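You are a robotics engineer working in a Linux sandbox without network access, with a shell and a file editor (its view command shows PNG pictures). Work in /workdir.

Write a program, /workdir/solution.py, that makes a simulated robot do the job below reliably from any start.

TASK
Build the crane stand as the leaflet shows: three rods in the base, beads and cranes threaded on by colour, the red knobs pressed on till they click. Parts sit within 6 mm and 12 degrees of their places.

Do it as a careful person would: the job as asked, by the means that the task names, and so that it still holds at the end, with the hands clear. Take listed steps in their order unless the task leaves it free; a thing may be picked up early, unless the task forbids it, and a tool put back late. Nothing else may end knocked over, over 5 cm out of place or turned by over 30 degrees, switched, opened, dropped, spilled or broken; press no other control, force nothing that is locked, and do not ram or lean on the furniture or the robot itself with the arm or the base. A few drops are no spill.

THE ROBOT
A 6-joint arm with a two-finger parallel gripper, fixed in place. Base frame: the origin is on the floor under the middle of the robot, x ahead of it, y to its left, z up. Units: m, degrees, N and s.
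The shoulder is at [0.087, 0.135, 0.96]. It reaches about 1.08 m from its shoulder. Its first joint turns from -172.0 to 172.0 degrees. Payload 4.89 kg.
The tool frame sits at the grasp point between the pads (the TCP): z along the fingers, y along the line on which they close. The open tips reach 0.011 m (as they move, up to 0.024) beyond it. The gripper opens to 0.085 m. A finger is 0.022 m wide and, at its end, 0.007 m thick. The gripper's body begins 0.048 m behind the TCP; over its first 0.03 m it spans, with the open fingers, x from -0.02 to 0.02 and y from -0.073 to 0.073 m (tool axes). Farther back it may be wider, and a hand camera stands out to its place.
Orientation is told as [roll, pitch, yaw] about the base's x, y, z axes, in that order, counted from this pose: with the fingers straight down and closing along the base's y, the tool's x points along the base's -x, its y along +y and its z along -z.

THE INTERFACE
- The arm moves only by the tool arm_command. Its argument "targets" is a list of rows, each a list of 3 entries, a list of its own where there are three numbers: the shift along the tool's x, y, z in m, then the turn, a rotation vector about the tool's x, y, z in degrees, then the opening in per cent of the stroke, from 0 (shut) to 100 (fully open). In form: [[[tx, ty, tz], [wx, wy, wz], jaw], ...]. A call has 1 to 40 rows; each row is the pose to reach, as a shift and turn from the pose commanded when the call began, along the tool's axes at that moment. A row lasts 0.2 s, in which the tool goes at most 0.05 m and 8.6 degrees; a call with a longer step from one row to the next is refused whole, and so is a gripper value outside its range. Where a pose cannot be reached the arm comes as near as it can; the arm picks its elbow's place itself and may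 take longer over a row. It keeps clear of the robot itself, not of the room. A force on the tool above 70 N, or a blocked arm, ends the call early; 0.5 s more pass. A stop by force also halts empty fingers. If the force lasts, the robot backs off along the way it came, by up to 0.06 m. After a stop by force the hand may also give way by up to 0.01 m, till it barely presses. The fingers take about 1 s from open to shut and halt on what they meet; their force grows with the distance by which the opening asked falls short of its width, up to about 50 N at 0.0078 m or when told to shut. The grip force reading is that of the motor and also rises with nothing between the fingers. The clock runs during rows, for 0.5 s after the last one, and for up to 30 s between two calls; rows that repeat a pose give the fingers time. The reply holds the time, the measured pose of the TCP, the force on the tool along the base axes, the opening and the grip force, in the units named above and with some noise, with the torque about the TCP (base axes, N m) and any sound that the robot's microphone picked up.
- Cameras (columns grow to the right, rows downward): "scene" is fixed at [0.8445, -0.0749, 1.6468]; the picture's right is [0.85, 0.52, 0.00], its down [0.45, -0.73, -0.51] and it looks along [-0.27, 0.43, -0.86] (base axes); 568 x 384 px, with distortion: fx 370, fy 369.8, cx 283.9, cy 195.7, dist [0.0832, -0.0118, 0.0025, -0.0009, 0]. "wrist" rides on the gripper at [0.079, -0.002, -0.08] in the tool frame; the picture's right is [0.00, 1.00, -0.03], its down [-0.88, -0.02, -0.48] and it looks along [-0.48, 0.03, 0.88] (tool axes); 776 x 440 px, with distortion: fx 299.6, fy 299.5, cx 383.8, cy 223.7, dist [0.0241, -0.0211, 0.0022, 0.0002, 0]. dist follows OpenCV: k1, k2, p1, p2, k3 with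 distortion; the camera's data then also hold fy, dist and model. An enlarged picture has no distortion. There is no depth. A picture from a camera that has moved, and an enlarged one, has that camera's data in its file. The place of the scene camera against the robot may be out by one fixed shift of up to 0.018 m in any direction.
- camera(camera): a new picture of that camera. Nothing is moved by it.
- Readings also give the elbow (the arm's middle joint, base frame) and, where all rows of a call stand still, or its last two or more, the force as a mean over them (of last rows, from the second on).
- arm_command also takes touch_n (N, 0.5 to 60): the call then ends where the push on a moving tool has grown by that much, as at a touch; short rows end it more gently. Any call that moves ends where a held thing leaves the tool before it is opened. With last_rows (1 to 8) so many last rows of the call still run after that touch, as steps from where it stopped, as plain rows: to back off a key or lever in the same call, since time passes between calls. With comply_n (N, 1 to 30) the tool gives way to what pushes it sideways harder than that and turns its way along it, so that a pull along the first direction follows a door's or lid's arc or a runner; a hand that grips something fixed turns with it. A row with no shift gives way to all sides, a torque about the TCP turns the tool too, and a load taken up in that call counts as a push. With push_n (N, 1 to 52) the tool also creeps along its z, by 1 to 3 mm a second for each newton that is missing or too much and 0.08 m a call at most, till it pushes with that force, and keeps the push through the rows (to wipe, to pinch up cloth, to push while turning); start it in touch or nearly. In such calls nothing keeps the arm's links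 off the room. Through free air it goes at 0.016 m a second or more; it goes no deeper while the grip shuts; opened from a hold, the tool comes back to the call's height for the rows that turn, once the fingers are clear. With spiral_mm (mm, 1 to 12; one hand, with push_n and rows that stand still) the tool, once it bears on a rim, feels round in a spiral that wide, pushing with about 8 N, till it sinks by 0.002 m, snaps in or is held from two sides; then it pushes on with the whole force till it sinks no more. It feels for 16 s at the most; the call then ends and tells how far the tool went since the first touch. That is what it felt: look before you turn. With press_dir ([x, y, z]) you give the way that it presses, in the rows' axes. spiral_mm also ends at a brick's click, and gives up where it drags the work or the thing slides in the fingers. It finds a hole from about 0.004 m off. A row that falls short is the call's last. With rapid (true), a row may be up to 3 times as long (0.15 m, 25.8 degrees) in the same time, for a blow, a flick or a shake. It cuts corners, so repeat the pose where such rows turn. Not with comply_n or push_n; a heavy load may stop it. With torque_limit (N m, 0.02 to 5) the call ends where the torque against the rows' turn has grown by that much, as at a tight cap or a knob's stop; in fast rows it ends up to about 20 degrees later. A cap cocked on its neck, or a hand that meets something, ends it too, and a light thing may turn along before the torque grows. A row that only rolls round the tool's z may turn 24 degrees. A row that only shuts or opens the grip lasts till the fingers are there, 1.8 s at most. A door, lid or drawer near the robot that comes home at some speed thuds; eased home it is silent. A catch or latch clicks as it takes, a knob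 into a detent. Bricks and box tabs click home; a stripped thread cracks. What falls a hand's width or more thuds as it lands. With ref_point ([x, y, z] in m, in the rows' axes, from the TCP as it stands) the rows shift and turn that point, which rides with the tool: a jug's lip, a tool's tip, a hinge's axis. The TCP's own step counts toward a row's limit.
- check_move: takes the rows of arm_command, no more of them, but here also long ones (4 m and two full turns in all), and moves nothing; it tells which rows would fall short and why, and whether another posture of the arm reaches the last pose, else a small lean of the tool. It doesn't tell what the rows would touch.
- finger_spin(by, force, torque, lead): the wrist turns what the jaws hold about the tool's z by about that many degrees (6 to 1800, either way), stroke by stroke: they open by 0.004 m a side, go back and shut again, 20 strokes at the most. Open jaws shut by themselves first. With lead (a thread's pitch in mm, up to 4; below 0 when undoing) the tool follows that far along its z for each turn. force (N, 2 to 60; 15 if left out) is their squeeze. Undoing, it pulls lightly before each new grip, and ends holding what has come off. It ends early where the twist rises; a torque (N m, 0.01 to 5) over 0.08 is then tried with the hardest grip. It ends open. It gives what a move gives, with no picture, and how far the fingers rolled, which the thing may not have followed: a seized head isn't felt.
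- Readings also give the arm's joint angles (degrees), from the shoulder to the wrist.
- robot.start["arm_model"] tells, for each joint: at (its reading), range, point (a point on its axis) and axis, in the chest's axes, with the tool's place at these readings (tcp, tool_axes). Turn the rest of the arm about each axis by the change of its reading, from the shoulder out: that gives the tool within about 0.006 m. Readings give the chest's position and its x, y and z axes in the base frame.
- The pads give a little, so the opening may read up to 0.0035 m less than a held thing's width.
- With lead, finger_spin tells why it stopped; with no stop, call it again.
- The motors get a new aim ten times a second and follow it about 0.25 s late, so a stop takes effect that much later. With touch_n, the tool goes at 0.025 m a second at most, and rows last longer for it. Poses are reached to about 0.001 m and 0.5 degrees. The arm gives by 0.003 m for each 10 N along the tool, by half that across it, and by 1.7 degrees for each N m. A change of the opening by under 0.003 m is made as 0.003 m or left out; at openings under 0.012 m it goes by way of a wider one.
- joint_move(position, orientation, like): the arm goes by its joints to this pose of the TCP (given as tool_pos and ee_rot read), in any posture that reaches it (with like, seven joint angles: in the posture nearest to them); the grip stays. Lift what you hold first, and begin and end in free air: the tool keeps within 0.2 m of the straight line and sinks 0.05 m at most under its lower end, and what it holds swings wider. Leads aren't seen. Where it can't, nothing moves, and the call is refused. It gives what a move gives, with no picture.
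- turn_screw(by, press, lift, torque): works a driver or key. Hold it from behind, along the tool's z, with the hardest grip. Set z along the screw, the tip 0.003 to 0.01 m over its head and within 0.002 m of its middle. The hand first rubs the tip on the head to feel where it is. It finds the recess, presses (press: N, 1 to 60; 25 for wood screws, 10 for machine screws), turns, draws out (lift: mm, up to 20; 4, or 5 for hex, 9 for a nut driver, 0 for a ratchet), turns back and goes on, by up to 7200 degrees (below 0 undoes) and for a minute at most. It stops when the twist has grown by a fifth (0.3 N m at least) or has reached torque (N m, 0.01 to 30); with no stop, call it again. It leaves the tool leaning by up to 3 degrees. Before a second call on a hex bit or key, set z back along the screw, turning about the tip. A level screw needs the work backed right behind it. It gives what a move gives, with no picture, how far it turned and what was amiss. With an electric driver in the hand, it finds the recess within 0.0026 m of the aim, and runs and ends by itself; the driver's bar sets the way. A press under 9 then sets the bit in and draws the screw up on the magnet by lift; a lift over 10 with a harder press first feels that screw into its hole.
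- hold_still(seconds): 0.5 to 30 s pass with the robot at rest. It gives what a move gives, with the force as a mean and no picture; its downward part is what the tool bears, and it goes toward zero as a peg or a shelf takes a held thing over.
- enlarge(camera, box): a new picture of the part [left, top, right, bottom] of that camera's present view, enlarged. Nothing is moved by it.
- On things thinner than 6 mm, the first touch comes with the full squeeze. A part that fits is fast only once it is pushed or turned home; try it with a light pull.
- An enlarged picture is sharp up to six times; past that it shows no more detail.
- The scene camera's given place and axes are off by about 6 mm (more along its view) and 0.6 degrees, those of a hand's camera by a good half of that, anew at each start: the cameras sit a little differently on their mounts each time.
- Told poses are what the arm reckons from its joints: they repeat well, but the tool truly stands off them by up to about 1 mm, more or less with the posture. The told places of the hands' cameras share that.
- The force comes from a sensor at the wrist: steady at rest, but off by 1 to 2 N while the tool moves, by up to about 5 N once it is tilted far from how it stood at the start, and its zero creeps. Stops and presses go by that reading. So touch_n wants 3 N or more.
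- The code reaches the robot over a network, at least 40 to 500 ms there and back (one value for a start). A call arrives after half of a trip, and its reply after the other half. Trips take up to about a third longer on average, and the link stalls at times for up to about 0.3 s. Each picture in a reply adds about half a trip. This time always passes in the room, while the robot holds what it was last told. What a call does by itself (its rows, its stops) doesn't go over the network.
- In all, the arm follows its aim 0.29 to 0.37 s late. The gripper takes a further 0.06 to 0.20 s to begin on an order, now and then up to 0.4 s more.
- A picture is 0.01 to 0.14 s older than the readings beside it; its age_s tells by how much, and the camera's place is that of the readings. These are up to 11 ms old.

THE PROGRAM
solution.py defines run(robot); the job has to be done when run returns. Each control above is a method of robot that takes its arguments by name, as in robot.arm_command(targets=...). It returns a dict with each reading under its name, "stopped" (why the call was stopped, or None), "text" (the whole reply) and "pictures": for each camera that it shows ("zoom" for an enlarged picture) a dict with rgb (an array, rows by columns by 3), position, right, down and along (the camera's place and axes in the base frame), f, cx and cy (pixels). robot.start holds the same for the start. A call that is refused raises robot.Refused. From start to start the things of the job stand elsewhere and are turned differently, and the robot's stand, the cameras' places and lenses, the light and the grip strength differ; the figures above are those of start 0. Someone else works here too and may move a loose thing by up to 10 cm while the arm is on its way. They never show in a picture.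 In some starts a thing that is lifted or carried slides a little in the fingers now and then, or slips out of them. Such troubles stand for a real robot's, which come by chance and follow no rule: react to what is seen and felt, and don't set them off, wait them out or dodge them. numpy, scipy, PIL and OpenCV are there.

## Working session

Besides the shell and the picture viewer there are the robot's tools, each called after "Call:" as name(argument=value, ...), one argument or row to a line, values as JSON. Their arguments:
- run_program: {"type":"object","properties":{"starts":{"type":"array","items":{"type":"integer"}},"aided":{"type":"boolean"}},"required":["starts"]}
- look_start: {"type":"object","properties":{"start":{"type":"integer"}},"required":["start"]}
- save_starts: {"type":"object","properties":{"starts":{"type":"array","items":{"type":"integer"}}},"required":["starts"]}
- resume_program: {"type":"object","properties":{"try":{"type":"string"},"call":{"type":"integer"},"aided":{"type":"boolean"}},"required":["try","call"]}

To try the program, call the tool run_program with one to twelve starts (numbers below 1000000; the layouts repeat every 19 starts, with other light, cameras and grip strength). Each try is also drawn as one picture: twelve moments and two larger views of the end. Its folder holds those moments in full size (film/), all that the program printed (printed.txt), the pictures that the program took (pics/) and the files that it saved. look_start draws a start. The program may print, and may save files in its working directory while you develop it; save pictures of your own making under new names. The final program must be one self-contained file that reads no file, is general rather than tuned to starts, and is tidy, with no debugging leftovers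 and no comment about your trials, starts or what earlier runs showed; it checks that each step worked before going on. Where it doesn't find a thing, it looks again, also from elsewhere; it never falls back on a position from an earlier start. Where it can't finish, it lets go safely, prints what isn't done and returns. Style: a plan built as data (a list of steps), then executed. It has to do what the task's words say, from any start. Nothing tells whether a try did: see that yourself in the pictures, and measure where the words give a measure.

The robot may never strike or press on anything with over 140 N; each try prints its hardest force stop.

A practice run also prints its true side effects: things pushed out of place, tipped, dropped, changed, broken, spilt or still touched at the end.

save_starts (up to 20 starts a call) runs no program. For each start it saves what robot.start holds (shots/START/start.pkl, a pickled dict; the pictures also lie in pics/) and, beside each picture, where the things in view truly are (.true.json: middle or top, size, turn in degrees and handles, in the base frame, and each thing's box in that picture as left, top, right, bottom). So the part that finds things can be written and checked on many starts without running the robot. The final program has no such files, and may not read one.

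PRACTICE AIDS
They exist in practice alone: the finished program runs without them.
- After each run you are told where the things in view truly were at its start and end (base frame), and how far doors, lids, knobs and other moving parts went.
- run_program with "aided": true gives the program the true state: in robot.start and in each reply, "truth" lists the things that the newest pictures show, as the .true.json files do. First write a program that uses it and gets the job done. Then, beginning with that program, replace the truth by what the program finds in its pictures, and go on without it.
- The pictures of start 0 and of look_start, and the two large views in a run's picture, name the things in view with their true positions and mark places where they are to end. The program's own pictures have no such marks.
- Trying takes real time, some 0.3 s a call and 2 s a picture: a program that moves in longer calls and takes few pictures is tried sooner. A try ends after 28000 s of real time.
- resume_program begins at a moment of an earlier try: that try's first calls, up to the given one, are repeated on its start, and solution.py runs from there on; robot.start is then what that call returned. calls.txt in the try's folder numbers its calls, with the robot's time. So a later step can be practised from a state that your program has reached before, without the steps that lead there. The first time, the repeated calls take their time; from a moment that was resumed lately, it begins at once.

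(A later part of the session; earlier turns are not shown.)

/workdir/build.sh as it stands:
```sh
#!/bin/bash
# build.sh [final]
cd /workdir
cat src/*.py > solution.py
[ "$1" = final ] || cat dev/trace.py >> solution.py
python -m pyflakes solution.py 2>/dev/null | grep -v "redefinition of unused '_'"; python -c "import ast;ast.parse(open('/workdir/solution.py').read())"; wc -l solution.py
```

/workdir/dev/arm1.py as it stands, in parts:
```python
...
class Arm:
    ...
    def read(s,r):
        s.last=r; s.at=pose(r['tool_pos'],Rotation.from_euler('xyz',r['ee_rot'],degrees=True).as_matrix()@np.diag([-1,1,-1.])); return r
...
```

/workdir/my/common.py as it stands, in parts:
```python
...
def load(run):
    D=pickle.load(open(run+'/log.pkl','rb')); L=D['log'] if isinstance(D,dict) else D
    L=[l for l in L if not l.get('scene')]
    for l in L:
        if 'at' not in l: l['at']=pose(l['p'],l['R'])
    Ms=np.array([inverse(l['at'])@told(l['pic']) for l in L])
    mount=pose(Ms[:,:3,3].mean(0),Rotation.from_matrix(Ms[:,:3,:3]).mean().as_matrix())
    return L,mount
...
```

```bash
cd /workdir && ./build.sh && cat > my/replay.py <<'E'
"""replay.py run [last call]: runs solution.py against the recorded replies of a traced run"""
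import sys,pickle,glob,os,cv2
d=glob.glob('/workdir/runs/'+sys.argv[1]+'*')[0]; last=int(sys.argv[2]) if len(sys.argv)>2 else 10**9
class Done(BaseException): pass
class Replay:
    class Refused(Exception): pass
    def __init__(s):
        s.start,s.L=pickle.load(open(d+'/calls.pkl','rb')); s.i=0
        files=[f for f in sorted(glob.glob(d+'/pics/*.png'),key=lambda f:int(os.path.basename(f).split('_')[0])) if not os.path.basename(f).startswith('000_')]
        s.files=dict(zip([i for i,(n,k,e) in enumerate(s.L) if e['pictures']],files))
    def __getattr__(s,name):
        def call(**k):
            if s.i>=min(last,len(s.L)): raise Done()
            if s.L[s.i][0]!=name:
                print('MISMATCH',s.i+1,name)
                if name=='arm_command': raise Done()
                s.i-=1
            e=dict(s.L[s.i][2]); e['pictures']={c:dict(p,rgb=cv2.imread(s.files[s.i])[:,:,::-1].copy()) for c,p in e['pictures'].items()}
            s.i+=1; return e
        return call
os.makedirs('/tmp/rp',exist_ok=True); os.chdir('/tmp/rp')
src=sys.argv[3] if len(sys.argv)>3 else '/workdir/solution.py'
G={'__name__':'__main__'}; exec(compile(open(src).read(),src,'exec'),G)
try: G['run'](Replay())
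except Done:
    tb=sys.exc_info()[2]; FR={}
    while tb: FR[tb.tb_frame.f_code.co_name]=tb.tb_frame.f_locals; tb=tb.tb_next
E
python my/replay.py 012_start0 422 | grep -v "^\[.*  take\|STEP\|measure\|shape" | cut -c1-170 | tail -50
```

```text
2001 solution.py
[168 31s]   inplace red crane True 0.78/0.78 [ 1.51 -0.49  0.01] [   1.27   -0.72 -179.57]
[182 35s]   load kept yellow crane 0.65 [ 0.61  0.03 -0.  ] [-0.05  1.15  0.02] | 0.64 [ 0.03  0.02 -0.04] [-0.04 -0.25  0.09]
[184 35s]   lower True (0, 0) drop 11.9 vs seat [ 0.33  0.22 12.18] F [ 0.6 -0.1  0.4] q [ 25.  33.  91. 125.  91.  73.]
[188 35s]   inplace yellow crane True 0.84/0.84 [ 0.53 -0.99  0.01] [-0.34 -0.33  0.85]
[202 40s]   load kept blue crane 0.62 [ 0.47 -0.    0.01] [0.05 0.83 7.22] | 0.35 [-4.33 -0.23  4.5 ] [-0.01 -6.02  7.28]
[204 40s]   lower True (0, 0) drop 11.9 vs seat [ 0.51 -0.64 12.35] F [ 0.2 -0.5  0.1] q [ 15.  36.  87. 123.  91.  57.]
[208 40s]   inplace blue crane True 0.83/0.83 [0.77 0.03 0.  ] [-0.55 -0.3  -1.2 ]
[222 42s]   load kept bead 0.70 [ 0.11 -0.01  0.02] [ 0.04  0.25 -0.  ] | 0.72 [-0.16  0.    0.66] [ 0.02  0.62 -0.  ]
[224 42s]   lower True (0, 0) drop 0.0 vs seat [ 0.41 -0.41  0.43] F [0.6 0.  0.3] q [ 34.  32.  91. 123.  90.   5.]
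[228 42s]   inplace bead True 0.75/0.75 [-0.45 -0.11  0.  ] [0. 0. 0.]
[240 51s] register [0.8  0.14 0.75] rod0 bea2 kno3 rin3 peg5 red0 ora1 yel0 gre1 blu0 pur1
put the bead (middle): it is not where it was seen
[254 52s]   load kept bead 0.75 [-0.17 -0.   -0.01] [ 0.01 -0.46 -0.  ] | 0.73 [-0.14 -0.01 -0.06] [ 0.02 -0.1  -0.  ]
[256 52s]   lower True (0, 0) drop 0.0 vs seat [ 0.42 -0.11  0.85] F [ 0.3 -0.2  0. ] q [ 24.  33.  90. 123.  90.  -6.]
[260 52s]   inplace bead True 0.73/0.73 [ 0.19 -0.22  0.  ] [0. 0. 0.]
[274 53s]   load kept bead 0.66 [-0.23  0.    0.01] [-0.   -0.73  0.  ] | 0.69 [-0.16 -0.    0.75] [ 0.02  0.37 -0.  ]
[276 53s]   lower True (0, 0) drop 0.0 vs seat [ 0.34 -0.04 -0.1 ] F [ 0.3 -0.4  0.2] q [ 15.  36.  86. 120.  90.   0.]
[280 53s]   inplace bead True 0.75/0.75 [-0.18 -0.02  0.  ] [0. 0. 0.]
MISMATCH 279 enlarge
Traceback (most recent call last):
  File "/workdir/solution.py", line 1998, in run
    try: _run(_Robot(robot))
         ~~~~^^^^^^^^^^^^^^^
  File "/workdir/solution.py", line 1899, in run
    builder.do(to_do[0])
    ~~~~~~~~~~^^^^^^^^^^
  File "/workdir/solution.py", line 1926, in new
    g=after(*a,**k); next(g); r=old(*a,**k)
                                ~~~^^^^^^^^
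  File "/workdir/solution.py", line 1682, in do
    return action(step)
  File "/workdir/solution.py", line 1875, in straighten
    turns = self.scout.sight_cranes(elevation=(40, 50, 30)[self.attempt % 3])
  File "/workdir/solution.py", line 1593, in sight_cranes
    for stack, pictures in zip(bench.stacks, self.view_posts(range(3), (-22, 22), elevation)):
                                             ~~~~~~~~~~~~~~~^^^^^^^^^^^^^^^^^^^^^^^^^^^^^^^^
  File "/workdir/solution.py", line 1580, in view_posts
    shots.append([self.eye.take(point, 0.17) for point in points])
                  ~~~~~~~~~~~~~^^^^^^^^^^^^^
  File "/workdir/solution.py", line 1926, in new
    g=after(*a,**k); next(g); r=old(*a,**k)
                                ~~~^^^^^^^^
  File "/workdir/solution.py", line 1028, in take
    shot = self.shoot(point, field)
  File "/workdir/solution.py", line 1024, in shoot
    return self.arm.listen(self.robot.enlarge(camera="wrist", box=box))["pictures"]["zoom"]
           ~~~~~~~~~~~~~~~~~~~~~~~~~~~~~~~~~~~~~~~~~~~~~~~~~~~~~~~~~~~~~~~~~~~~~~~~^^^^^^^^
KeyError: 'zoom'

[282 53s] END real 52 s 533.9
```

Call:
run_program(
  starts=[1,3,5,8,10,11,15,17,18,23,26,35],
)

```text
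start 1: the program ran to its end; ended at 862 s after 469 calls; force stops 0; side effects: none; picture: runs/014_start1/film.png
truly, at the start (base frame, m): slate crane base middle [0.569, 0.378, 0.748], turned 129.0 degrees; brass rod middle [0.796, 0.257, 0.814], turned -78.0 degrees; white paper bead middle [0.693, 0.158, 0.754], turned -28.0 degrees; small red crane middle [0.411, 0.729, 0.766], turned 39.0 degrees; white paper bead middle [0.732, 0.095, 0.754], turned 114.0 degrees; small blue crane middle [0.333, 0.667, 0.766], turned 39.0 degrees; brass rod middle [0.811, 0.234, 0.814], turned 96.0 degrees; white paper bead middle [0.746, -0.002, 0.754], turned -127.0 degrees; small yellow crane middle [0.407, 0.575, 0.766], turned 39.0 degrees; white paper bead middle [0.764, 0.188, 0.754], turned 160.0 degrees; small orange crane middle [0.329, 0.512, 0.766], turned 39.0 degrees; brass rod middle [0.875, 0.177, 0.814], turned -148.0 degrees; white paper bead middle [0.626, 0.066, 0.754], turned 83.0 degrees; small green crane middle [0.255, 0.604, 0.766], turned 39.0 degrees; white paper bead middle [0.795, 0.081, 0.754], turned 90.0 degrees; small purple crane middle [0.485, 0.637, 0.766], turned 39.0 degrees
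truly, at the end (base frame, m): slate crane base middle [0.569, 0.378, 0.748], turned 129.0 degrees; white paper bead middle [0.641, 0.287, 0.831], turned -73.0 degrees; small red crane middle [0.496, 0.468, 0.811], turned -51.0 degrees; white paper bead middle [0.569, 0.377, 0.831], turned 143.0 degrees; small blue crane middle [0.497, 0.468, 0.868], turned -50.0 degrees; white paper bead middle [0.497, 0.468, 0.774], turned -84.0 degrees; small yellow crane middle [0.569, 0.378, 0.811], turned -51.0 degrees; white paper bead middle [0.642, 0.288, 0.774], turned 172.0 degrees; small orange crane middle [0.569, 0.378, 0.868], turned -51.0 degrees; white paper bead middle [0.497, 0.468, 0.831], turned 113.0 degrees; small green crane middle [0.641, 0.287, 0.811], turned -50.0 degrees; white paper bead middle [0.569, 0.378, 0.774], turned 120.0 degrees; small purple crane middle [0.642, 0.287, 0.868], turned -51.0 degrees; red end knob middle [0.569, 0.377, 0.887], turned 107.0 degrees; red end knob middle [0.641, 0.287, 0.887], turned -133.0 degrees; red end knob middle [0.497, 0.468, 0.887], turned -106.0 degrees
ue 0.88/0.88 [-2.05  0.31 -0.  ] [0. 0. 0.]
[391 73s] STEP press the knob (left)
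[399 73s]     !  snap [ 0.   0.1 17. ] [498.2 469.6 921. ]
[401 73s] STEP put the knob (middle)
[406 75s]   measure knob score 0.59/0.57 at [1002.02  177.56  731.3 ] lean 0.0 yaw 0.0 moved [ 0.93  0.87 -2.6 ]
[406 75s]   take cost 10 tilt 10 open 27.6 q [  2.  79.  19. 108.  88. -13.]
[410 75s]   taken gap 17.50 width 17.61 offcentre 0.00
[414 76s]   inplace orange crane True 0.75/0.74 [0.24 0.9  0.81] [ 0.17 -0.3   0.2 ]
[414 76s]     shape score 0.60/0.59 at [569.67 378.56 886.3 ] lean 0.3 yaw 0.0 moved [-0.35 -0.54  0.13]
[415 77s]   load kept knob 0.67 [-0.56  0.02  0.08] [-0.03 -1.79  0.01] | 0.69 [-1.03  0.02  0.74] [-0.03 -1.65  0.01]
[417 77s]   lower True (0, 0) drop 0.0 vs seat [ 0.33  0.3  -1.61] F [-0.1  0.5  0.3] q [ 24.  22. 102. 132.  89.  -6.]
[421 77s]   inplace knob True 0.75/0.75 [-1.67 -0.18 -0.  ] [0. 0. 0.]
[421 77s] STEP press the knob (middle)
[429 77s]     !  snap [ 0.4  0.6 17. ] [570.4 378.7 921. ]
[431 77s] STEP put the knob (right)
[436 79s]   measure knob score 0.74/0.72 at [660.58 214.53 731.55] lean 0.0 yaw -0.0 moved [-0.76  0.81 -2.35]
[436 81s]   take cost 23 tilt 20 open 27.6 q [ -1.  37. 105. 141.  70. -91.]
[440 81s]   taken gap 17.50 width 17.61 offcentre 0.00
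[444 82s]   inplace purple crane True 0.78/0.75 [-0.33  1.09  0.49] [ 0.35  0.05 -0.07]
[444 82s]     shape score 0.82/0.81 at [641.6  288.66 886.04] lean 0.6 yaw 0.0 moved [-0.3  -0.25 -0.55]
[445 82s]   load kept knob 0.46 [-0.84  0.    0.27] [ 0.   -2.87 -0.  ] | 0.54 [-1.    0.   -0.85] [-0.   -2.82  0.  ]
[447 82s]   lower True (0, 0) drop 0.0 vs seat [-0.1   0.14 -1.04] F [ 0.8  1.2 -0.2] q [  8.  24.  98. 125.  73. -82.]
[451 82s]   inplace knob True 0.60/0.60 [-0.79 -2.24 -0.  ] [0. 0. 0.]
[451 82s] STEP press the knob (right)
[459 82s]     !  snap [ 0.6  0.1 16.1] [641.7 289.  921. ]
[461 82s] STEP straighten the cranes
[469 83s]   inplace blue crane True 0.77/0.77 [0.21 0.12 2.51] [0.34 0.17 1.43]
[469 83s]   inplace red crane True 0.79/0.78 [0.12 0.21 2.21] [ 0.48 -0.26 -0.01]
[469 84s]   inplace orange crane True 0.80/0.79 [0.43 0.82 2.17] [ 0.68 -0.52 -0.32]
[469 84s]   inplace yellow crane True 0.82/0.82 [0.69 0.74 2.2 ] [ 0.34 -0.36 -0.11]
[469 85s]   inplace purple crane True 0.82/0.79 [-0.21  0.36  1.41] [ 0.36 -0.23  0.03]
[469 85s]   inplace green crane True 0.74/0.72 [-0.9   0.05  1.22] [ 0.38 -0.25  0.02]
The crane stand is built.
[469 85s] END real 1108 s None

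start 3: the program ran to its end; ended at 857 s after 400 calls; force stops 0; side effects: none; picture: runs/014_start3/film.png
truly, at the start (base frame, m): slate crane base middle [0.595, 0.5, 0.748], turned -41.0 degrees; brass rod middle [0.852, 0.355, 0.813], turned 28.0 degrees; white paper bead middle [0.732, 0.285, 0.755], turned -152.0 degrees; small red crane middle [0.395, 0.801, 0.766], turned 35.0 degrees; white paper bead middle [0.76, 0.35, 0.747], turned -159.0 degrees; small blue crane middle [0.315, 0.745, 0.766], turned 35.0 degrees; brass rod middle [0.887, 0.307, 0.813], turned -81.0 degrees; white paper bead middle [0.807, 0.251, 0.755], turned 11.0 degrees; small yellow crane middle [0.382, 0.651, 0.766], turned 35.0 degrees; white paper bead middle [0.722, 0.222, 0.755], turned 116.0 degrees; small purple crane middle [0.461, 0.707, 0.766], turned 35.0 degrees; brass rod middle [0.961, 0.288, 0.813], turned 165.0 degrees; white paper bead middle [0.89, 0.154, 0.755], turned -33.0 degrees; small orange crane middle [0.261, 0.634, 0.766], turned 121.0 degrees; white paper bead middle [0.841, 0.237, 0.755], turned -22.0 degrees; small green crane middle [0.2, 0.677, 0.766], turned -61.0 degrees
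truly, at the end (base frame, m): slate crane base middle [0.595, 0.5, 0.748], turned -41.0 degrees; brass rod middle [0.51, 0.573, 0.813], turned 58.0 degrees; small red crane middle [0.509, 0.574, 0.81], turned -38.0 degrees; white paper bead middle [0.596, 0.5, 0.774], turned 179.0 degrees; small blue crane middle [0.315, 0.745, 0.766], turned 35.0 degrees; white paper bead middle [0.509, 0.573, 0.829], turned 40.0 degrees; small yellow crane middle [0.595, 0.499, 0.81], turned -43.0 degrees; white paper bead middle [0.722, 0.222, 0.755], turned 116.0 degrees; small purple crane middle [0.461, 0.707, 0.766], turned 35.0 degrees; brass rod middle [0.681, 0.426, 0.813], turned 180.0 degrees; white paper bead middle [0.51, 0.573, 0.774], turned 29.0 degrees; small orange crane middle [0.681, 0.426, 0.81], turned -40.0 degrees; white paper bead middle [0.596, 0.5, 0.829], turned -37.0 degrees; small green crane middle [0.2, 0.677, 0.766], turned -61.0 degrees; red end knob middle [0.894, 0.246, 0.752], turned 108.0 degrees; red end knob middle [0.756, 0.182, 0.752], turned 32.0 degrees
 -0.02] [ 0.03 -0.62 -0.  ] | 0.78 [-0.42 -0.01 -0.09] [ 0.02 -0.99 -0.  ]
[326 125s]   lower True (0, 0) drop 0.0 vs seat [-0.06  0.08  0.11] F [1.2 0.5 0.4] q [ 41.  41.  78. 118.  90.  -4.]
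[330 126s]   inplace bead True 0.79/0.79 [-0.27  0.07  0.  ] [0. 0. 0.]
[330 126s] STEP put the bead (middle)
[335 126s]   measure bead score 0.87/0.83 at [840.92 236.75 741.81] lean 0.0 yaw -0.0 moved [ 0.45 -0.3  -2.27]
[335 126s]   take cost 2 tilt 0 open 25.1 q [  7.  57.  60. 117.  90. -38.]
[339 126s]   taken gap 14.00 width 15.15 offcentre 0.00
[343 127s]     shape score 0.82/0.75 at [595.94 499.37 882.94] lean 0.1 yaw 0.0 moved [-0.02 -0.03  0.34]
[344 127s]   load kept bead 0.67 [-0.13 -0.    0.01] [ 0.   -0.44 -0.  ] | 0.67 [-0.27 -0.    0.19] [-0.   -1.47  0.  ]
[346 127s]   lower True (0, 0) drop 0.0 vs seat [0.27 0.42 0.62] F [0.6 0.1 1.6] q [ 32.  41.  78. 118.  90.   2.]
[350 127s]   inplace bead True 0.81/0.81 [0.26 0.73 0.  ] [0. 0. 0.]
[350 127s] STEP put the bead (right)
[357 136s] register [0.47 0.72 0.74] rod0 bea1* kno3 rin3 peg9 red0 ora0 yel0 gre1 blu1 pur1
put the bead (right): the hand cannot get at it
[363 145s] register [0.47 0.72 0.74] rod0 bea1* kno3 rin3 peg9 red0 ora0 yel0 gre1 blu1 pur1
put the bead (right): the hand cannot get at it
[369 153s] register [0.58 0.76 0.74] rod0 bea1* kno3 rin3 peg9 red0 ora0 yel0 gre1 blu1 pur1
put the bead (right): the hand cannot get at it
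[375 160s] register [0.58 0.76 0.74] rod0 bea1* kno3 rin3 peg9 red0 ora0 yel0 gre1 blu1 pur1
put the bead (right): the hand cannot get at it
[381 168s] register [0.58 0.76 0.74] rod0 bea1* kno3 rin3 peg9 red0 ora0 yel0 gre1 blu1 pur1
put the bead (right): the hand cannot get at it
[387 175s] register [0.58 0.76 0.74] rod0 bea1* kno3 rin3 peg9 red0 ora0 yel0 gre1 blu1 pur1
put the bead (right): the hand cannot get at it
[393 183s] register [0.58 0.76 0.74] rod0 bea1* kno3 rin3 peg9 red0 ora0 yel0 gre1 blu1 pur1
put the bead (right): the hand cannot get at it
[399 191s] register [0.58 0.76 0.74] rod0 bea1* kno3 rin3 peg9 red0 ora0 yel0 gre1 blu1 pur1
put the bead (right): the hand cannot get at it
Stopped: gave up on: put the bead (right). Not done: put the bead (right); straighten the cranes; put the blue crane (left); put the purple crane (middle); put the green crane (right); put the knob (left); press the knob (left); put the knob (middle); press the knob (middle); put the knob (right); press the knob (right); straighten the cranes.
[400 191s] END real 994 s 857.1

start 5: the program ran to its end; ended at 788 s after 450 calls; force stops 0; side effects: none; picture: runs/014_start5/film.png
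truly, at the start (base frame, m): slate crane base middle [0.54, 0.425, 0.745], turned -74.0 degrees; brass rod middle [0.769, 0.387, 0.811], turned -21.0 degrees; white paper bead middle [0.786, 0.315, 0.752], turned 82.0 degrees; small red crane middle [0.336, 0.779, 0.763], turned 45.0 degrees; white paper bead middle [0.718, 0.373, 0.752], turned -53.0 degrees; small green crane middle [0.134, 0.653, 0.763], turned 48.0 degrees; brass rod middle [0.818, 0.36, 0.811], turned 59.0 degrees; white paper bead middle [0.744, 0.222, 0.752], turned -66.0 degrees; small yellow crane middle [0.349, 0.625, 0.763], turned 45.0 degrees; white paper bead middle [0.792, 0.144, 0.752], turned -161.0 degrees; small orange crane middle [0.278, 0.554, 0.763], turned 45.0 degrees; brass rod middle [0.86, 0.357, 0.811], turned -95.0 degrees; white paper bead middle [0.695, 0.266, 0.752], turned -84.0 degrees; small purple crane middle [0.42, 0.696, 0.763], turned 45.0 degrees; white paper bead middle [0.89, 0.295, 0.752], turned -140.0 degrees; small blue crane middle [0.265, 0.708, 0.763], turned 45.0 degrees
truly, at the end (base frame, m): slate crane base middle [0.541, 0.425, 0.745], turned -74.0 degrees; white paper bead middle [0.541, 0.425, 0.828], turned 66.0 degrees; small red crane middle [0.509, 0.536, 0.808], turned -74.0 degrees; white paper bead middle [0.509, 0.536, 0.828], turned -23.0 degrees; small green crane middle [0.508, 0.536, 0.865], turned -75.0 degrees; white paper bead middle [0.572, 0.314, 0.828], turned -109.0 degrees; small yellow crane middle [0.541, 0.425, 0.808], turned -75.0 degrees; white paper bead middle [0.508, 0.536, 0.771], turned -97.0 degrees; small orange crane middle [0.541, 0.425, 0.865], turned -74.0 degrees; white paper bead middle [0.54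, 0.424, 0.771], turned -77.0 degrees; small purple crane middle [0.572, 0.314, 0.808], turned -74.0 degrees; white paper bead middle [0.572, 0.314, 0.771], turned -141.0 degrees; small blue crane middle [0.573, 0.313, 0.865], turned -77.0 degrees; red end knob middle [0.54, 0.425, 0.885], turned 110.0 degrees; red end knob middle [0.509, 0.536, 0.885], turned -71.0 degrees; red end knob middle [0.572, 0.313, 0.885], turned -11.0 degrees
5/0.85 [-1.31 -0.71 -0.  ] [0. 0. 0.]
[372 68s] STEP press the knob (left)
[380 68s]     !  snap [-1.6 -0.3 16.3] [507.5 536.7 918.1]
[382 68s] STEP put the knob (middle)
[387 69s]   measure knob score 0.80/0.70 at [638.96 176.16 736.1 ] lean 0.0 yaw 0.0 moved [ 1.5  -0.68 -1.91]
[387 69s]   take cost 0 tilt 0 open 27.6 q [  4.  34. 106. 140.  90.   4.]
[391 69s]   taken gap 17.50 width 17.64 offcentre 0.00
[395 70s]   inplace orange crane True 0.72/0.72 [-0.15 -0.03 -0.55] [-0.04  0.88  0.  ]
[395 70s]     shape score 0.60/0.59 at [539.63 425.34 882.97] lean 0.4 yaw 0.0 moved [-0.41  0.48 -0.39]
[396 70s]   load kept knob 0.68 [-0.89  0.02 -0.02] [-0.02 -2.91  0.  ] | 0.65 [-1.    0.03  0.1 ] [-0.03 -3.43  0.  ]
[398 70s]   lower True (0, 0) drop 0.0 vs seat [-0.37 -0.17 -1.37] F [-0.9 -0.4  0.1] q [ 29.  27.  91. 115.  90.  -1.]
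[402 70s]   inplace knob True 0.79/0.79 [-0.98 -0.37 -0.  ] [0. 0. 0.]
[402 70s] STEP press the knob (middle)
[410 70s]     !  snap [-1.4 -0.5 17. ] [539.8 426.  918. ]
[412 70s] STEP put the knob (right)
[417 71s]   measure knob score 0.90/0.87 at [813.19 240.01 737.09] lean 0.0 yaw 0.0 moved [ 1.09  0.64 -0.78]
[417 71s]   take cost 0 tilt 0 open 27.6 q [  8.  54.  67. 121.  90.  -7.]
[421 71s]   taken gap 17.50 width 17.64 offcentre -0.00
[425 71s]   inplace blue crane True 0.69/0.67 [-0.3   0.53  0.19] [ 0.05  0.06 -0.02]
[425 71s]     shape score 0.69/0.67 at [571.82 314.13 883.12] lean 0.5 yaw 0.0 moved [-0.09  0.53 -0.3 ]
[426 71s]   load kept knob 0.62 [-0.7   0.01 -0.01] [-0.02 -2.28  0.  ] | 0.68 [-1.41  0.02  0.84] [-0.02 -3.7   0.  ]
[428 71s]   lower True (0, 0) drop 0.0 vs seat [-0.1   0.39 -1.43] F [-1.  -0.2  1.5] q [ 19.  22.  99. 119.  90.   3.]
[432 71s]   inplace knob True 0.84/0.84 [-1.16  0.24 -0.  ] [0. 0. 0.]
[432 71s] STEP press the knob (right)
[440 72s]     !  snap [-0.9  0.1 16.3] [572.5 315.  918.1]
[442 72s] STEP straighten the cranes
[450 72s]   inplace green crane True 0.75/0.73 [-0.45 -0.14  0.79] [ 0.4  -0.04  0.04]
[450 73s]   inplace red crane True 0.75/0.73 [-0.16 -0.36  0.54] [ 0.59 -0.12 -0.11]
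[450 73s]   inplace orange crane True 0.73/0.73 [0.19 0.06 0.24] [ 0.24 -0.07  0.5 ]
[450 74s]   inplace yellow crane True 0.75/0.71 [-0.57  0.34  0.39] [ 0.5   0.42 -0.05]
[450 74s]   inplace blue crane True 0.75/0.73 [-1.39  1.09  0.7 ] [ 0.18 -0.1   0.38]
[450 75s]   inplace purple crane True 0.73/0.70 [-1.27  0.93  1.42] [ 0.1  -0.19  0.05]
The crane stand is built.
[450 75s] END real 1042 s None

start 8: the program ran to its end; ended at 786 s after 435 calls; force stops 0; side effects: none; picture: runs/014_start8/film.png
truly, at the start (base frame, m): slate crane base middle [0.583, 0.466, 0.757], turned -39.0 degrees; brass rod middle [0.823, 0.335, 0.821], turned -83.0 degrees; white paper bead middle [0.746, 0.243, 0.764], turned -69.0 degrees; small red crane middle [0.391, 0.788, 0.774], turned 49.0 degrees; white paper bead middle [0.714, 0.209, 0.764], turned -103.0 degrees; small green crane middle [0.181, 0.67, 0.767], turned 120.0 degrees; brass rod middle [0.852, 0.302, 0.821], turned -34.0 degrees; white paper bead middle [0.82, 0.165, 0.764], turned -75.0 degrees; small yellow crane middle [0.414, 0.642, 0.774], turned 49.0 degrees; white paper bead middle [0.785, 0.299, 0.764], turned -171.0 degrees; small blue crane middle [0.329, 0.715, 0.774], turned 49.0 degrees; brass rod middle [0.905, 0.292, 0.821], turned -27.0 degrees; white paper bead middle [0.871, 0.158, 0.764], turned 27.0 degrees; small orange crane middle [0.352, 0.569, 0.774], turned 49.0 degrees; white paper bead middle [0.851, 0.228, 0.764], turned 48.0 degrees; small purple crane middle [0.477, 0.715, 0.774], turned 49.0 degrees
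truly, at the end (base frame, m): slate crane base middle [0.583, 0.466, 0.757], turned -39.0 degrees; white paper bead middle [0.668, 0.397, 0.837], turned -83.0 degrees; small red crane middle [0.496, 0.536, 0.818], turned -39.0 degrees; white paper bead middle [0.497, 0.537, 0.837], turned -59.0 degrees; small green crane middle [0.496, 0.536, 0.872], turned -40.0 degrees; white paper bead middle [0.583, 0.467, 0.782], turned -29.0 degrees; small yellow crane middle [0.583, 0.466, 0.818], turned -39.0 degrees; white paper bead middle [0.669, 0.396, 0.782], turned -178.0 degrees; small blue crane middle [0.582, 0.467, 0.872], turned -38.0 degrees; white paper bead middle [0.497, 0.536, 0.782], turned 56.0 degrees; small orange crane middle [0.669, 0.396, 0.818], turned -39.0 degrees; white paper bead middle [0.582, 0.466, 0.837], turned 52.0 degrees; small purple crane middle [0.669, 0.397, 0.872], turned -39.0 degrees; red end knob middle [0.669, 0.397, 0.891], turned -145.0 degrees; red end knob middle [0.497, 0.536, 0.891], turned 4.0 degrees; red end knob middle [0.583, 0.466, 0.891], turned -110.0 degrees
0.91/0.91 [-1.2  -0.06 -0.  ] [0. 0. 0.]
[357 52s] STEP press the knob (left)
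[365 52s]     !  snap [-0.2 -0.2 15.2] [497.8 536.1 923.9]
[367 52s] STEP put the knob (middle)
[372 53s]   measure knob score 0.84/0.80 at [730.73 105.55 749.46] lean 0.0 yaw 0.0 moved [ 0.37  0.24 -1.07]
[372 53s]   take cost 0 tilt 0 open 26.8 q [ -2.  40.  92. 132.  90.  -2.]
[376 53s]   taken gap 16.70 width 16.78 offcentre 0.00
[380 54s]   inplace blue crane True 0.72/0.71 [0.42 0.45 0.16] [-0.07 -0.18 -0.01]
[380 54s]     shape score 0.76/0.72 at [583.55 466.34 889.01] lean 0.2 yaw -0.0 moved [-0.02  0.1  -0.54]
[381 54s]   load kept knob 0.64 [-0.58 -0.   -0.01] [ 0.01 -1.96 -0.  ] | 0.64 [-0.54 -0.   -0.03] [ 0.01 -1.49 -0.  ]
[383 54s]   lower True (0, 0) drop 0.0 vs seat [ 0.05  0.5  -1.64] F [-0.2 -0.6  0.6] q [ 31.  34.  79. 111.  90.   1.]
[387 54s]   inplace knob True 0.87/0.87 [-0.78 -0.18 -0.  ] [0. 0. 0.]
[387 54s] STEP press the knob (middle)
[395 54s]     !  snap [-0.6 -0.7 16.4] [583.9 466.6 923.9]
[397 54s] STEP put the knob (right)
[402 54s]   measure knob score 0.87/0.87 at [862.82 261.24 749.51] lean 0.0 yaw 0.0 moved [ 0.46  0.97 -1.22]
[402 55s]   take cost 0 tilt 0 open 26.8 q [  9.  60.  51. 112.  90.  -6.]
[406 55s]   taken gap 16.70 width 16.78 offcentre 0.00
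[410 55s]   inplace purple crane True 0.77/0.69 [ 0.1  -0.01  1.04] [-0.27 -0.37 -0.01]
[410 55s]     shape score 0.75/0.73 at [669.11 396.62 889.35] lean 0.4 yaw 0.0 moved [-0.24  0.44 -0.49]
[411 55s]   load kept knob 0.63 [-0.4   0.   -0.01] [ 0.01 -1.34 -0.  ] | 0.62 [-1.09 -0.    0.83] [ 0.01 -2.76 -0.  ]
[413 55s]   lower True (0, 0) drop 0.0 vs seat [ 0.32 -0.04 -1.03] F [ 0.1  0.  -0.4] q [ 23.  37.  74. 110.  90.  -7.]
[417 55s]   inplace knob True 0.88/0.88 [-0.85 -0.23 -0.  ] [0. 0. 0.]
[417 55s] STEP press the knob (right)
[425 55s]     !  snap [-0.8 -0.3 13.4] [669.3 397.2 923.7]
[427 55s] STEP straighten the cranes
[435 56s]   inplace green crane True 0.81/0.80 [0.14 0.38 0.56] [ 0.26 -0.01 -0.05]
[435 57s]   inplace red crane True 0.81/0.80 [-0.06  0.04  0.43] [ 0.39  0.   -0.05]
[435 57s]   inplace blue crane True 0.79/0.77 [-0.6   0.69  0.72] [ 0.51 -0.2   1.38]
[435 58s]   inplace yellow crane True 0.80/0.78 [-0.32 -0.37  0.9 ] [ 0.57 -0.09 -0.  ]
[435 58s]   inplace purple crane True 0.77/0.76 [-0.7   0.33  1.5 ] [ 0.16 -0.18  0.77]
[435 59s]   inplace orange crane True 0.79/0.77 [-0.95 -0.65  1.24] [ 0.27 -0.24  0.01]
The crane stand is built.
[435 59s] END real 1004 s None

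start 10: the program ran to its end; ended at 846 s after 437 calls; force stops 0; side effects: none; picture: runs/014_start10/film.png
truly, at the start (base frame, m): slate crane base middle [0.634, 0.502, 0.747], turned -76.0 degrees; brass rod middle [0.906, 0.363, 0.811], turned 158.0 degrees; white paper bead middle [0.769, 0.332, 0.746], turned -17.0 degrees; small red crane middle [0.482, 0.818, 0.765], turned 37.0 degrees; white paper bead middle [0.822, 0.183, 0.754], turned 96.0 degrees; small green crane middle [0.246, 0.713, 0.757], turned -52.0 degrees; brass rod middle [0.94, 0.323, 0.811], turned 100.0 degrees; white paper bead middle [0.804, 0.242, 0.754], turned -70.0 degrees; small yellow crane middle [0.473, 0.67, 0.765], turned 37.0 degrees; white paper bead middle [0.878, 0.18, 0.754], turned 146.0 degrees; small blue crane middle [0.406, 0.76, 0.765], turned 37.0 degrees; brass rod middle [0.979, 0.285, 0.811], turned 6.0 degrees; white paper bead middle [0.887, 0.279, 0.754], turned 113.0 degrees; small orange crane middle [0.327, 0.6, 0.757], turned 175.0 degrees; white paper bead middle [0.776, 0.123, 0.754], turned -173.0 degrees; small purple crane middle [0.55, 0.728, 0.765], turned 37.0 degrees
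truly, at the end (base frame, m): slate crane base middle [0.634, 0.502, 0.747], turned -76.0 degrees; white paper bead middle [0.607, 0.609, 0.773], turned 16.0 degrees; small red crane middle [0.606, 0.609, 0.808], turned -72.0 degrees; white paper bead middle [0.606, 0.609, 0.827], turned 142.0 degrees; small green crane middle [0.606, 0.609, 0.862], turned -77.0 degrees; white paper bead middle [0.661, 0.394, 0.827], turned -55.0 degrees; small yellow crane middle [0.634, 0.502, 0.808], turned -76.0 degrees; white paper bead middle [0.661, 0.395, 0.773], turned 164.0 degrees; small blue crane middle [0.634, 0.502, 0.862], turned -75.0 degrees; white paper bead middle [0.634, 0.502, 0.827], turned 97.0 degrees; small orange crane middle [0.661, 0.394, 0.808], turned -76.0 degrees; white paper bead middle [0.634, 0.502, 0.773], turned -147.0 degrees; small purple crane middle [0.661, 0.395, 0.862], turned -75.0 degrees; red end knob middle [0.606, 0.609, 0.881], turned -26.0 degrees; red end knob middle [0.634, 0.501, 0.882], turned 144.0 degrees; red end knob middle [0.661, 0.395, 0.881], turned 41.0 degrees
e 0.81/0.81 [-0.91 -0.16 -0.  ] [0. 0. 0.]
[359 54s] STEP press the knob (left)
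[367 55s]     !  snap [-0.5 -0.1 14.1] [606.8 609.3 914.1]
[369 55s] STEP put the knob (middle)
[374 55s]   measure knob score 0.92/0.90 at [737.51 211.11 740.55] lean 0.0 yaw 0.0 moved [-0.67 -0.25 -1.86]
[374 55s]   take cost 5 tilt 0 open 23.8 q [  6.  44.  86. 130.  90.   6.]
[379 55s]   taken gap 16.70 width 16.75 offcentre 0.00
[383 56s]   inplace blue crane True 0.77/0.74 [0.02 0.26 1.04] [-0.12 -0.12 -0.14]
[383 56s]     shape score 0.77/0.75 at [634.66 502.24 879.27] lean 0.6 yaw -0.0 moved [ 0.35  0.49 -0.64]
[384 56s]   load kept knob 0.61 [-0.36  0.01 -0.  ] [-0.01 -1.29  0.  ] | 0.66 [-1.04  0.01  0.89] [-0.01 -2.97  0.  ]
[386 56s]   lower True (0, 0) drop 0.0 vs seat [ 0.5  -0.33 -0.73] F [-0.2 -0.7  2.9] q [ 31.  42.  67. 108.  90.   1.]
[387 56s]     !  snap [-0.6 -0.6  1.1] [635.4 502.1 902.1]
[390 56s]   inplace knob True 0.87/0.87 [-0.62 -0.56 -0.  ] [0. 0. 0.]
[390 56s] STEP press the knob (middle)
[399 56s] STEP put the knob (right)
[404 57s]   measure knob score 0.92/0.89 at [743.78 254.04 740.09] lean 0.0 yaw 0.0 moved [-0.6   0.09 -2.25]
[404 57s]   take cost 0 tilt 0 open 26.8 q [ 10.  46.  81. 128.  90.  -5.]
[408 57s]   taken gap 16.70 width 16.75 offcentre 0.00
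[412 57s]   inplace purple crane True 0.74/0.74 [0.52 0.72 0.74] [ 0.19 -0.27 -0.07]
[412 58s]     shape score 0.76/0.71 at [662.03 394.67 879.49] lean 0.4 yaw -0.0 moved [ 0.11 -0.06 -0.78]
[413 58s]   load kept knob 0.74 [-0.62  0.   -0.  ] [-0.   -2.24  0.  ] | 0.73 [-1.15  0.01  0.76] [-0.01 -2.85  0.  ]
[415 58s]   lower True (0, 0) drop 0.0 vs seat [ 0.51  0.23 -1.09] F [-0.3 -0.2  1.8] q [ 22.  37.  75. 110.  90.   7.]
[419 58s]   inplace knob True 0.88/0.88 [-0.79  0.13 -0.  ] [0. 0. 0.]
[419 58s] STEP press the knob (right)
[427 58s]     !  snap [ 0.3 -0.6 18. ] [662.  395.1 914.1]
[429 58s] STEP straighten the cranes
[437 58s]   inplace green crane True 0.75/0.74 [-0.4  -1.32  2.14] [ 0.36 -0.4  -1.72]
[437 59s]   inplace red crane True 0.78/0.78 [-0.43 -1.22  1.47] [ 0.25 -0.53 -0.13]
[437 59s]   inplace blue crane True 0.70/0.67 [-0.03 -0.07  2.6 ] [ 0.28 -0.53 -0.26]
[437 60s]   inplace yellow crane True 0.75/0.71 [ 0.   -0.77  2.  ] [ 0.08 -0.67 -0.07]
[437 60s]   inplace purple crane True 0.76/0.74 [0.1  0.77 2.01] [ 0.14 -0.54  0.21]
[437 61s]   inplace orange crane True 0.72/0.71 [-0.42 -0.2   1.86] [ 0.19 -0.38 -0.07]
The crane stand is built.
[437 61s] END real 1119 s None

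start 11: the program ran to its end; ended at 1106 s after 496 calls; force stops 0; side effects: none; picture: runs/014_start11/film.png
truly, at the start (base frame, m): slate crane base middle [0.618, 0.526, 0.747], turned -152.0 degrees; brass rod middle [0.888, 0.377, 0.811], turned 13.0 degrees; white paper bead middle [0.787, 0.247, 0.754], turned -155.0 degrees; small red crane middle [0.451, 0.78, 0.765], turned 43.0 degrees; white paper bead middle [0.851, 0.322, 0.754], turned 136.0 degrees; small purple crane middle [0.538, 0.861, 0.757], turned 68.0 degrees; brass rod middle [0.931, 0.345, 0.811], turned -75.0 degrees; white paper bead middle [0.698, 0.249, 0.754], turned 95.0 degrees; small yellow crane middle [0.459, 0.633, 0.765], turned 43.0 degrees; white paper bead middle [0.83, 0.277, 0.754], turned -14.0 degrees; small orange crane middle [0.389, 0.567, 0.765], turned 43.0 degrees; brass rod middle [0.964, 0.262, 0.811], turned 101.0 degrees; white paper bead middle [0.902, 0.17, 0.754], turned 121.0 degrees; small blue crane middle [0.382, 0.714, 0.765], turned 43.0 degrees; white paper bead middle [0.951, 0.288, 0.754], turned -151.0 degrees; small green crane middle [0.312, 0.649, 0.765], turned 43.0 degrees
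truly, at the end (base frame, m): slate crane base middle [0.618, 0.526, 0.747], turned -152.0 degrees; white paper bead middle [0.521, 0.474, 0.827], turned -140.0 degrees; small red crane middle [0.521, 0.473, 0.808], turned 29.0 degrees; white paper bead middle [0.618, 0.526, 0.827], turned 172.0 degrees; small purple crane middle [0.521, 0.473, 0.862], turned 25.0 degrees; white paper bead middle [0.715, 0.579, 0.773], turned 107.0 degrees; small yellow crane middle [0.618, 0.526, 0.808], turned 25.0 degrees; white paper bead middle [0.618, 0.526, 0.773], turned 21.0 degrees; small orange crane middle [0.618, 0.526, 0.862], turned 28.0 degrees; white paper bead middle [0.521, 0.473, 0.773], turned 152.0 degrees; small blue crane middle [0.715, 0.578, 0.808], turned 28.0 degrees; white paper bead middle [0.715, 0.578, 0.827], turned -110.0 degrees; small green crane middle [0.715, 0.578, 0.862], turned 23.0 degrees; red end knob middle [0.715, 0.578, 0.881], turned -11.0 degrees; red end knob middle [0.521, 0.473, 0.881], turned 41.0 degrees; red end knob middle [0.618, 0.526, 0.881], turned 166.0 degrees
] STEP press the knob (right)
[454 78s]     !  snap [-0.3  0.2 18.1] [715.  578.8 913.2]
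[456 78s] STEP straighten the cranes
[464 79s]   inplace purple crane True 0.80/0.77 [-0.11 -0.63  1.15] [0.18 0.52 0.1 ]
[464 80s]   inplace red crane True 0.78/0.75 [ 0.04 -0.39  1.26] [ 0.28  0.53 -0.11]
[464 80s]   inplace orange crane True 0.77/0.77 [-0.39  0.09  1.46] [ 0.24  0.37 -0.09]
[464 81s]   inplace yellow crane True 0.80/0.77 [-0.01  0.21  0.27] [0.25 0.38 0.02]
[464 81s]   inplace green crane True 0.75/0.75 [-0.66  1.01  0.32] [ 1.11 -0.46 -9.72]
[464 82s]   inplace blue crane True 0.79/0.71 [-0.69  0.52 -0.33] [ 0.59 -0.06  0.01]
[464 85s]   stroke green crane 147.2 (84, array([ 41.,  64.,  34., 102., 110.,  78.]))
[476 85s]   inplace purple crane True 0.79/0.72 [ 0.06 -0.66  1.02] [ 0.24  0.58 -0.03]
[476 86s]   inplace red crane True 0.82/0.81 [ 0.34 -0.48  1.28] [ 0.41  0.3  -0.15]
[476 87s]   inplace orange crane True 0.76/0.75 [-0.2  -0.13  1.46] [ 0.19  0.3  -0.05]
[476 87s]   inplace yellow crane True 0.80/0.77 [ 0.1  -0.05  0.4 ] [ 0.2   0.37 -0.17]
[476 88s]   inplace green crane True 0.74/0.71 [-0.98  0.07  0.75] [  0.46  -0.41 139.82]
[476 88s]   inplace blue crane True 0.78/0.75 [-0.84 -0.02 -0.08] [ 0.51  0.14 -0.02]
[476 89s]   stroke purple crane 15.1 (31, array([ 26.,  21., 115., 151.,  77.,  51.]))
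[486 89s]   inplace purple crane True 0.81/0.79 [ 0.41 -0.19  0.88] [ 0.3   0.42 11.95]
[486 90s]   inplace red crane True 0.78/0.78 [-0.12 -0.25  0.83] [0.34 0.5  0.07]
[486 90s]   inplace orange crane True 0.77/0.76 [-0.38  0.14  1.27] [ 0.22  0.31 -0.03]
[486 91s]   inplace yellow crane True 0.80/0.76 [-0.08  0.31  0.01] [0.23 0.37 0.06]
[486 91s]   inplace green crane True 0.75/0.72 [-0.94  0.52  0.56] [0.46 0.21 0.07]
[486 92s]   inplace blue crane True 0.78/0.75 [-0.75  0.43 -0.34] [0.6  0.01 0.02]
[486 92s]   stroke green crane 7.3 (28, array([ 26.,  46.,  70., 130.,  75.,  43.]))
[496 93s]   inplace purple crane True 0.82/0.80 [ 0.53 -0.36  1.2 ] [0.21 0.36 0.03]
[496 94s]   inplace red crane True 0.78/0.76 [-0.04 -0.35  1.16] [0.29 0.51 0.11]
[496 94s]   inplace orange crane True 0.78/0.77 [-0.32 -0.04  1.65] [0.3  0.36 0.3 ]
[496 95s]   inplace yellow crane True 0.79/0.77 [0.08 0.09 0.46] [0.26 0.25 0.24]
[496 95s]   inplace green crane True 0.76/0.76 [-0.56  0.53  0.8 ] [ 0.52 -0.1   2.67]
[496 96s]   inplace blue crane True 0.78/0.75 [-0.66  0.19  0.05] [ 0.47 -0.11 -0.02]
The crane stand is built.
[496 96s] END real 1440 s None

start 15: the program ran to its end; ended at 893 s after 445 calls; force stops 0; side effects: none; picture: runs/014_start15/film.png
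truly, at the start (base frame, m): slate crane base middle [0.63, 0.366, 0.747], turned -140.0 degrees; brass rod middle [0.818, 0.327, 0.812], turned 122.0 degrees; white paper bead middle [0.702, 0.235, 0.754], turned -88.0 degrees; small red crane middle [0.415, 0.722, 0.765], turned 46.0 degrees; white paper bead middle [0.788, 0.296, 0.754], turned -56.0 degrees; small blue crane middle [0.347, 0.652, 0.765], turned 46.0 degrees; brass rod middle [0.871, 0.261, 0.812], turned -7.0 degrees; white paper bead middle [0.756, 0.175, 0.754], turned 0.0 degrees; small yellow crane middle [0.428, 0.572, 0.765], turned 46.0 degrees; white paper bead middle [0.701, 0.134, 0.754], turned 18.0 degrees; small purple crane middle [0.528, 0.768, 0.757], turned 36.0 degrees; brass rod middle [0.93, 0.217, 0.812], turned 68.0 degrees; white paper bead middle [0.774, 0.247, 0.754], turned 74.0 degrees; small orange crane middle [0.36, 0.502, 0.765], turned 46.0 degrees; white paper bead middle [0.871, 0.237, 0.754], turned -86.0 degrees; small green crane middle [0.279, 0.583, 0.765], turned 46.0 degrees
truly, at the end (base frame, m): slate crane base middle [0.63, 0.366, 0.747], turned -140.0 degrees; white paper bead middle [0.716, 0.439, 0.828], turned -73.0 degrees; small red crane middle [0.717, 0.439, 0.809], turned -140.0 degrees; white paper bead middle [0.63, 0.366, 0.773], turned -36.0 degrees; small blue crane middle [0.716, 0.439, 0.864], turned -140.0 degrees; brass rod middle [0.63, 0.366, 0.812], turned -5.0 degrees; white paper bead middle [0.544, 0.294, 0.773], turned 15.0 degrees; small yellow crane middle [0.63, 0.366, 0.809], turned -140.0 degrees; white paper bead middle [0.716, 0.439, 0.773], turned 62.0 degrees; small purple crane middle [0.63, 0.367, 0.864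], turned -140.0 degrees; white paper bead middle [0.63, 0.367, 0.828], turned 76.0 degrees; small orange crane middle [0.545, 0.293, 0.809], turned -140.0 degrees; white paper bead middle [0.545, 0.293, 0.828], turned -70.0 degrees; small green crane middle [0.545, 0.293, 0.864], turned -140.0 degrees; red end knob middle [0.631, 0.366, 0.885], turned -148.0 degrees; red end knob middle [0.545, 0.293, 0.883], turned 89.0 degrees
78/0.78 [-1.53 -0.02 -0.  ] [0. 0. 0.]
[369 55s] STEP press the knob (left)
[374 55s]     !  snap [-0.9  1.   1.7] [716.5 438.  916.7]
[379 55s] STEP put the knob (middle)
[384 55s]   measure knob score 0.77/0.75 at [648.2  173.14 740.31] lean 0.0 yaw 0.0 moved [ 0.45 -1.05 -0.55]
[384 56s]   take cost 0 tilt 0 open 27.0 q [  4.  34. 104. 139.  90.   4.]
[388 56s]   taken gap 17.20 width 17.02 offcentre -0.00
[392 56s]   inplace purple crane True 0.64/0.62 [-0.09 -0.22  0.89] [-0.28  0.43 -0.06]
[392 56s]     shape score 0.74/0.63 at [630.63 365.27 881.68] lean 0.9 yaw -0.0 moved [-0.28 -0.13 -0.53]
[393 56s]   load SLID knob 0.59 [-0.12 -0.    0.01] [ 0.   -0.43  0.  ] | 0.71 [0.34 0.   0.22] [ 0.    0.37 -0.  ]
[395 56s]   lower True (0, 0) drop 0.0 vs seat [ 0.15 -0.03 -1.08] F [-0.6  0.9  1.5] q [ 21.  30.  87. 117.  90.   7.]
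[396 56s]     !  snap [-1.1  1.3  0.9] [631.2 365.4 906. ]
[399 56s]   inplace knob True 0.81/0.81 [-0.69  0.61 -0.  ] [0. 0. 0.]
[399 56s] STEP press the knob (middle)
[408 56s] STEP put the knob (right)
[413 57s]   measure knob score 0.88/0.85 at [810.75  81.56 740.02] lean 0.0 yaw 0.0 moved [ 1.51 -0.06 -0.76]
[413 57s]   take cost 0 tilt 0 open 27.0 q [ -4.  49.  76. 125.  90.  -4.]
[417 57s]   taken gap 17.20 width 17.02 offcentre 0.00
[421 58s]   inplace green crane True 0.72/0.72 [0.79 0.97 0.87] [ 0.39 -0.18 -0.27]
[421 58s]     shape score 0.77/0.72 at [544.89 292.7  881.87] lean 0.5 yaw 0.0 moved [-0.13 -0.39 -0.33]
[422 58s]   load kept knob 0.62 [-0.13  0.    0.01] [-0.   -0.48  0.  ] | 0.67 [-0.08  0.    0.07] [ 0.   -0.42  0.  ]
[424 58s]   lower True (0, 0) drop 0.0 vs seat [ 0.79  0.23 -1.35] F [-0.7  0.6  1.4] q [ 17.  17. 106. 123.  90.   2.]
[428 58s]   inplace knob True 0.84/0.84 [-0.73  0.4  -0.  ] [0. 0. 0.]
[428 58s] STEP press the knob (right)
[435 58s]     !  snap [ 0.2  1.1 13.2] [545.6 292.9 916.2]
[437 58s] STEP straighten the cranes
[445 58s]   inplace blue crane True 0.72/0.69 [-0.4  -0.26  1.66] [ 0.07 -0.28 -0.45]
[445 59s]   inplace red crane True 0.76/0.75 [ 0.09 -0.47  1.36] [-0.1  -0.28 -0.03]
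[445 59s]   inplace purple crane True 0.75/0.74 [-1.16  0.09  1.49] [-0.09 -0.36  0.12]
[445 60s]   inplace yellow crane True 0.78/0.77 [-0.37  0.63  1.12] [ 0.11 -0.3  -0.06]
[445 61s]   inplace green crane True 0.74/0.73 [-0.21  0.97  1.74] [-0.29 -0.39  0.28]
[445 61s]   inplace orange crane True 0.74/0.73 [-0.06  0.43  1.24] [-0.1  -0.49  0.09]
The crane stand is built.
[445 61s] END real 1140 s None

start 17: the program ran to its end; ended at 827 s after 456 calls; force stops 0; side effects: none; picture: runs/014_start17/film.png
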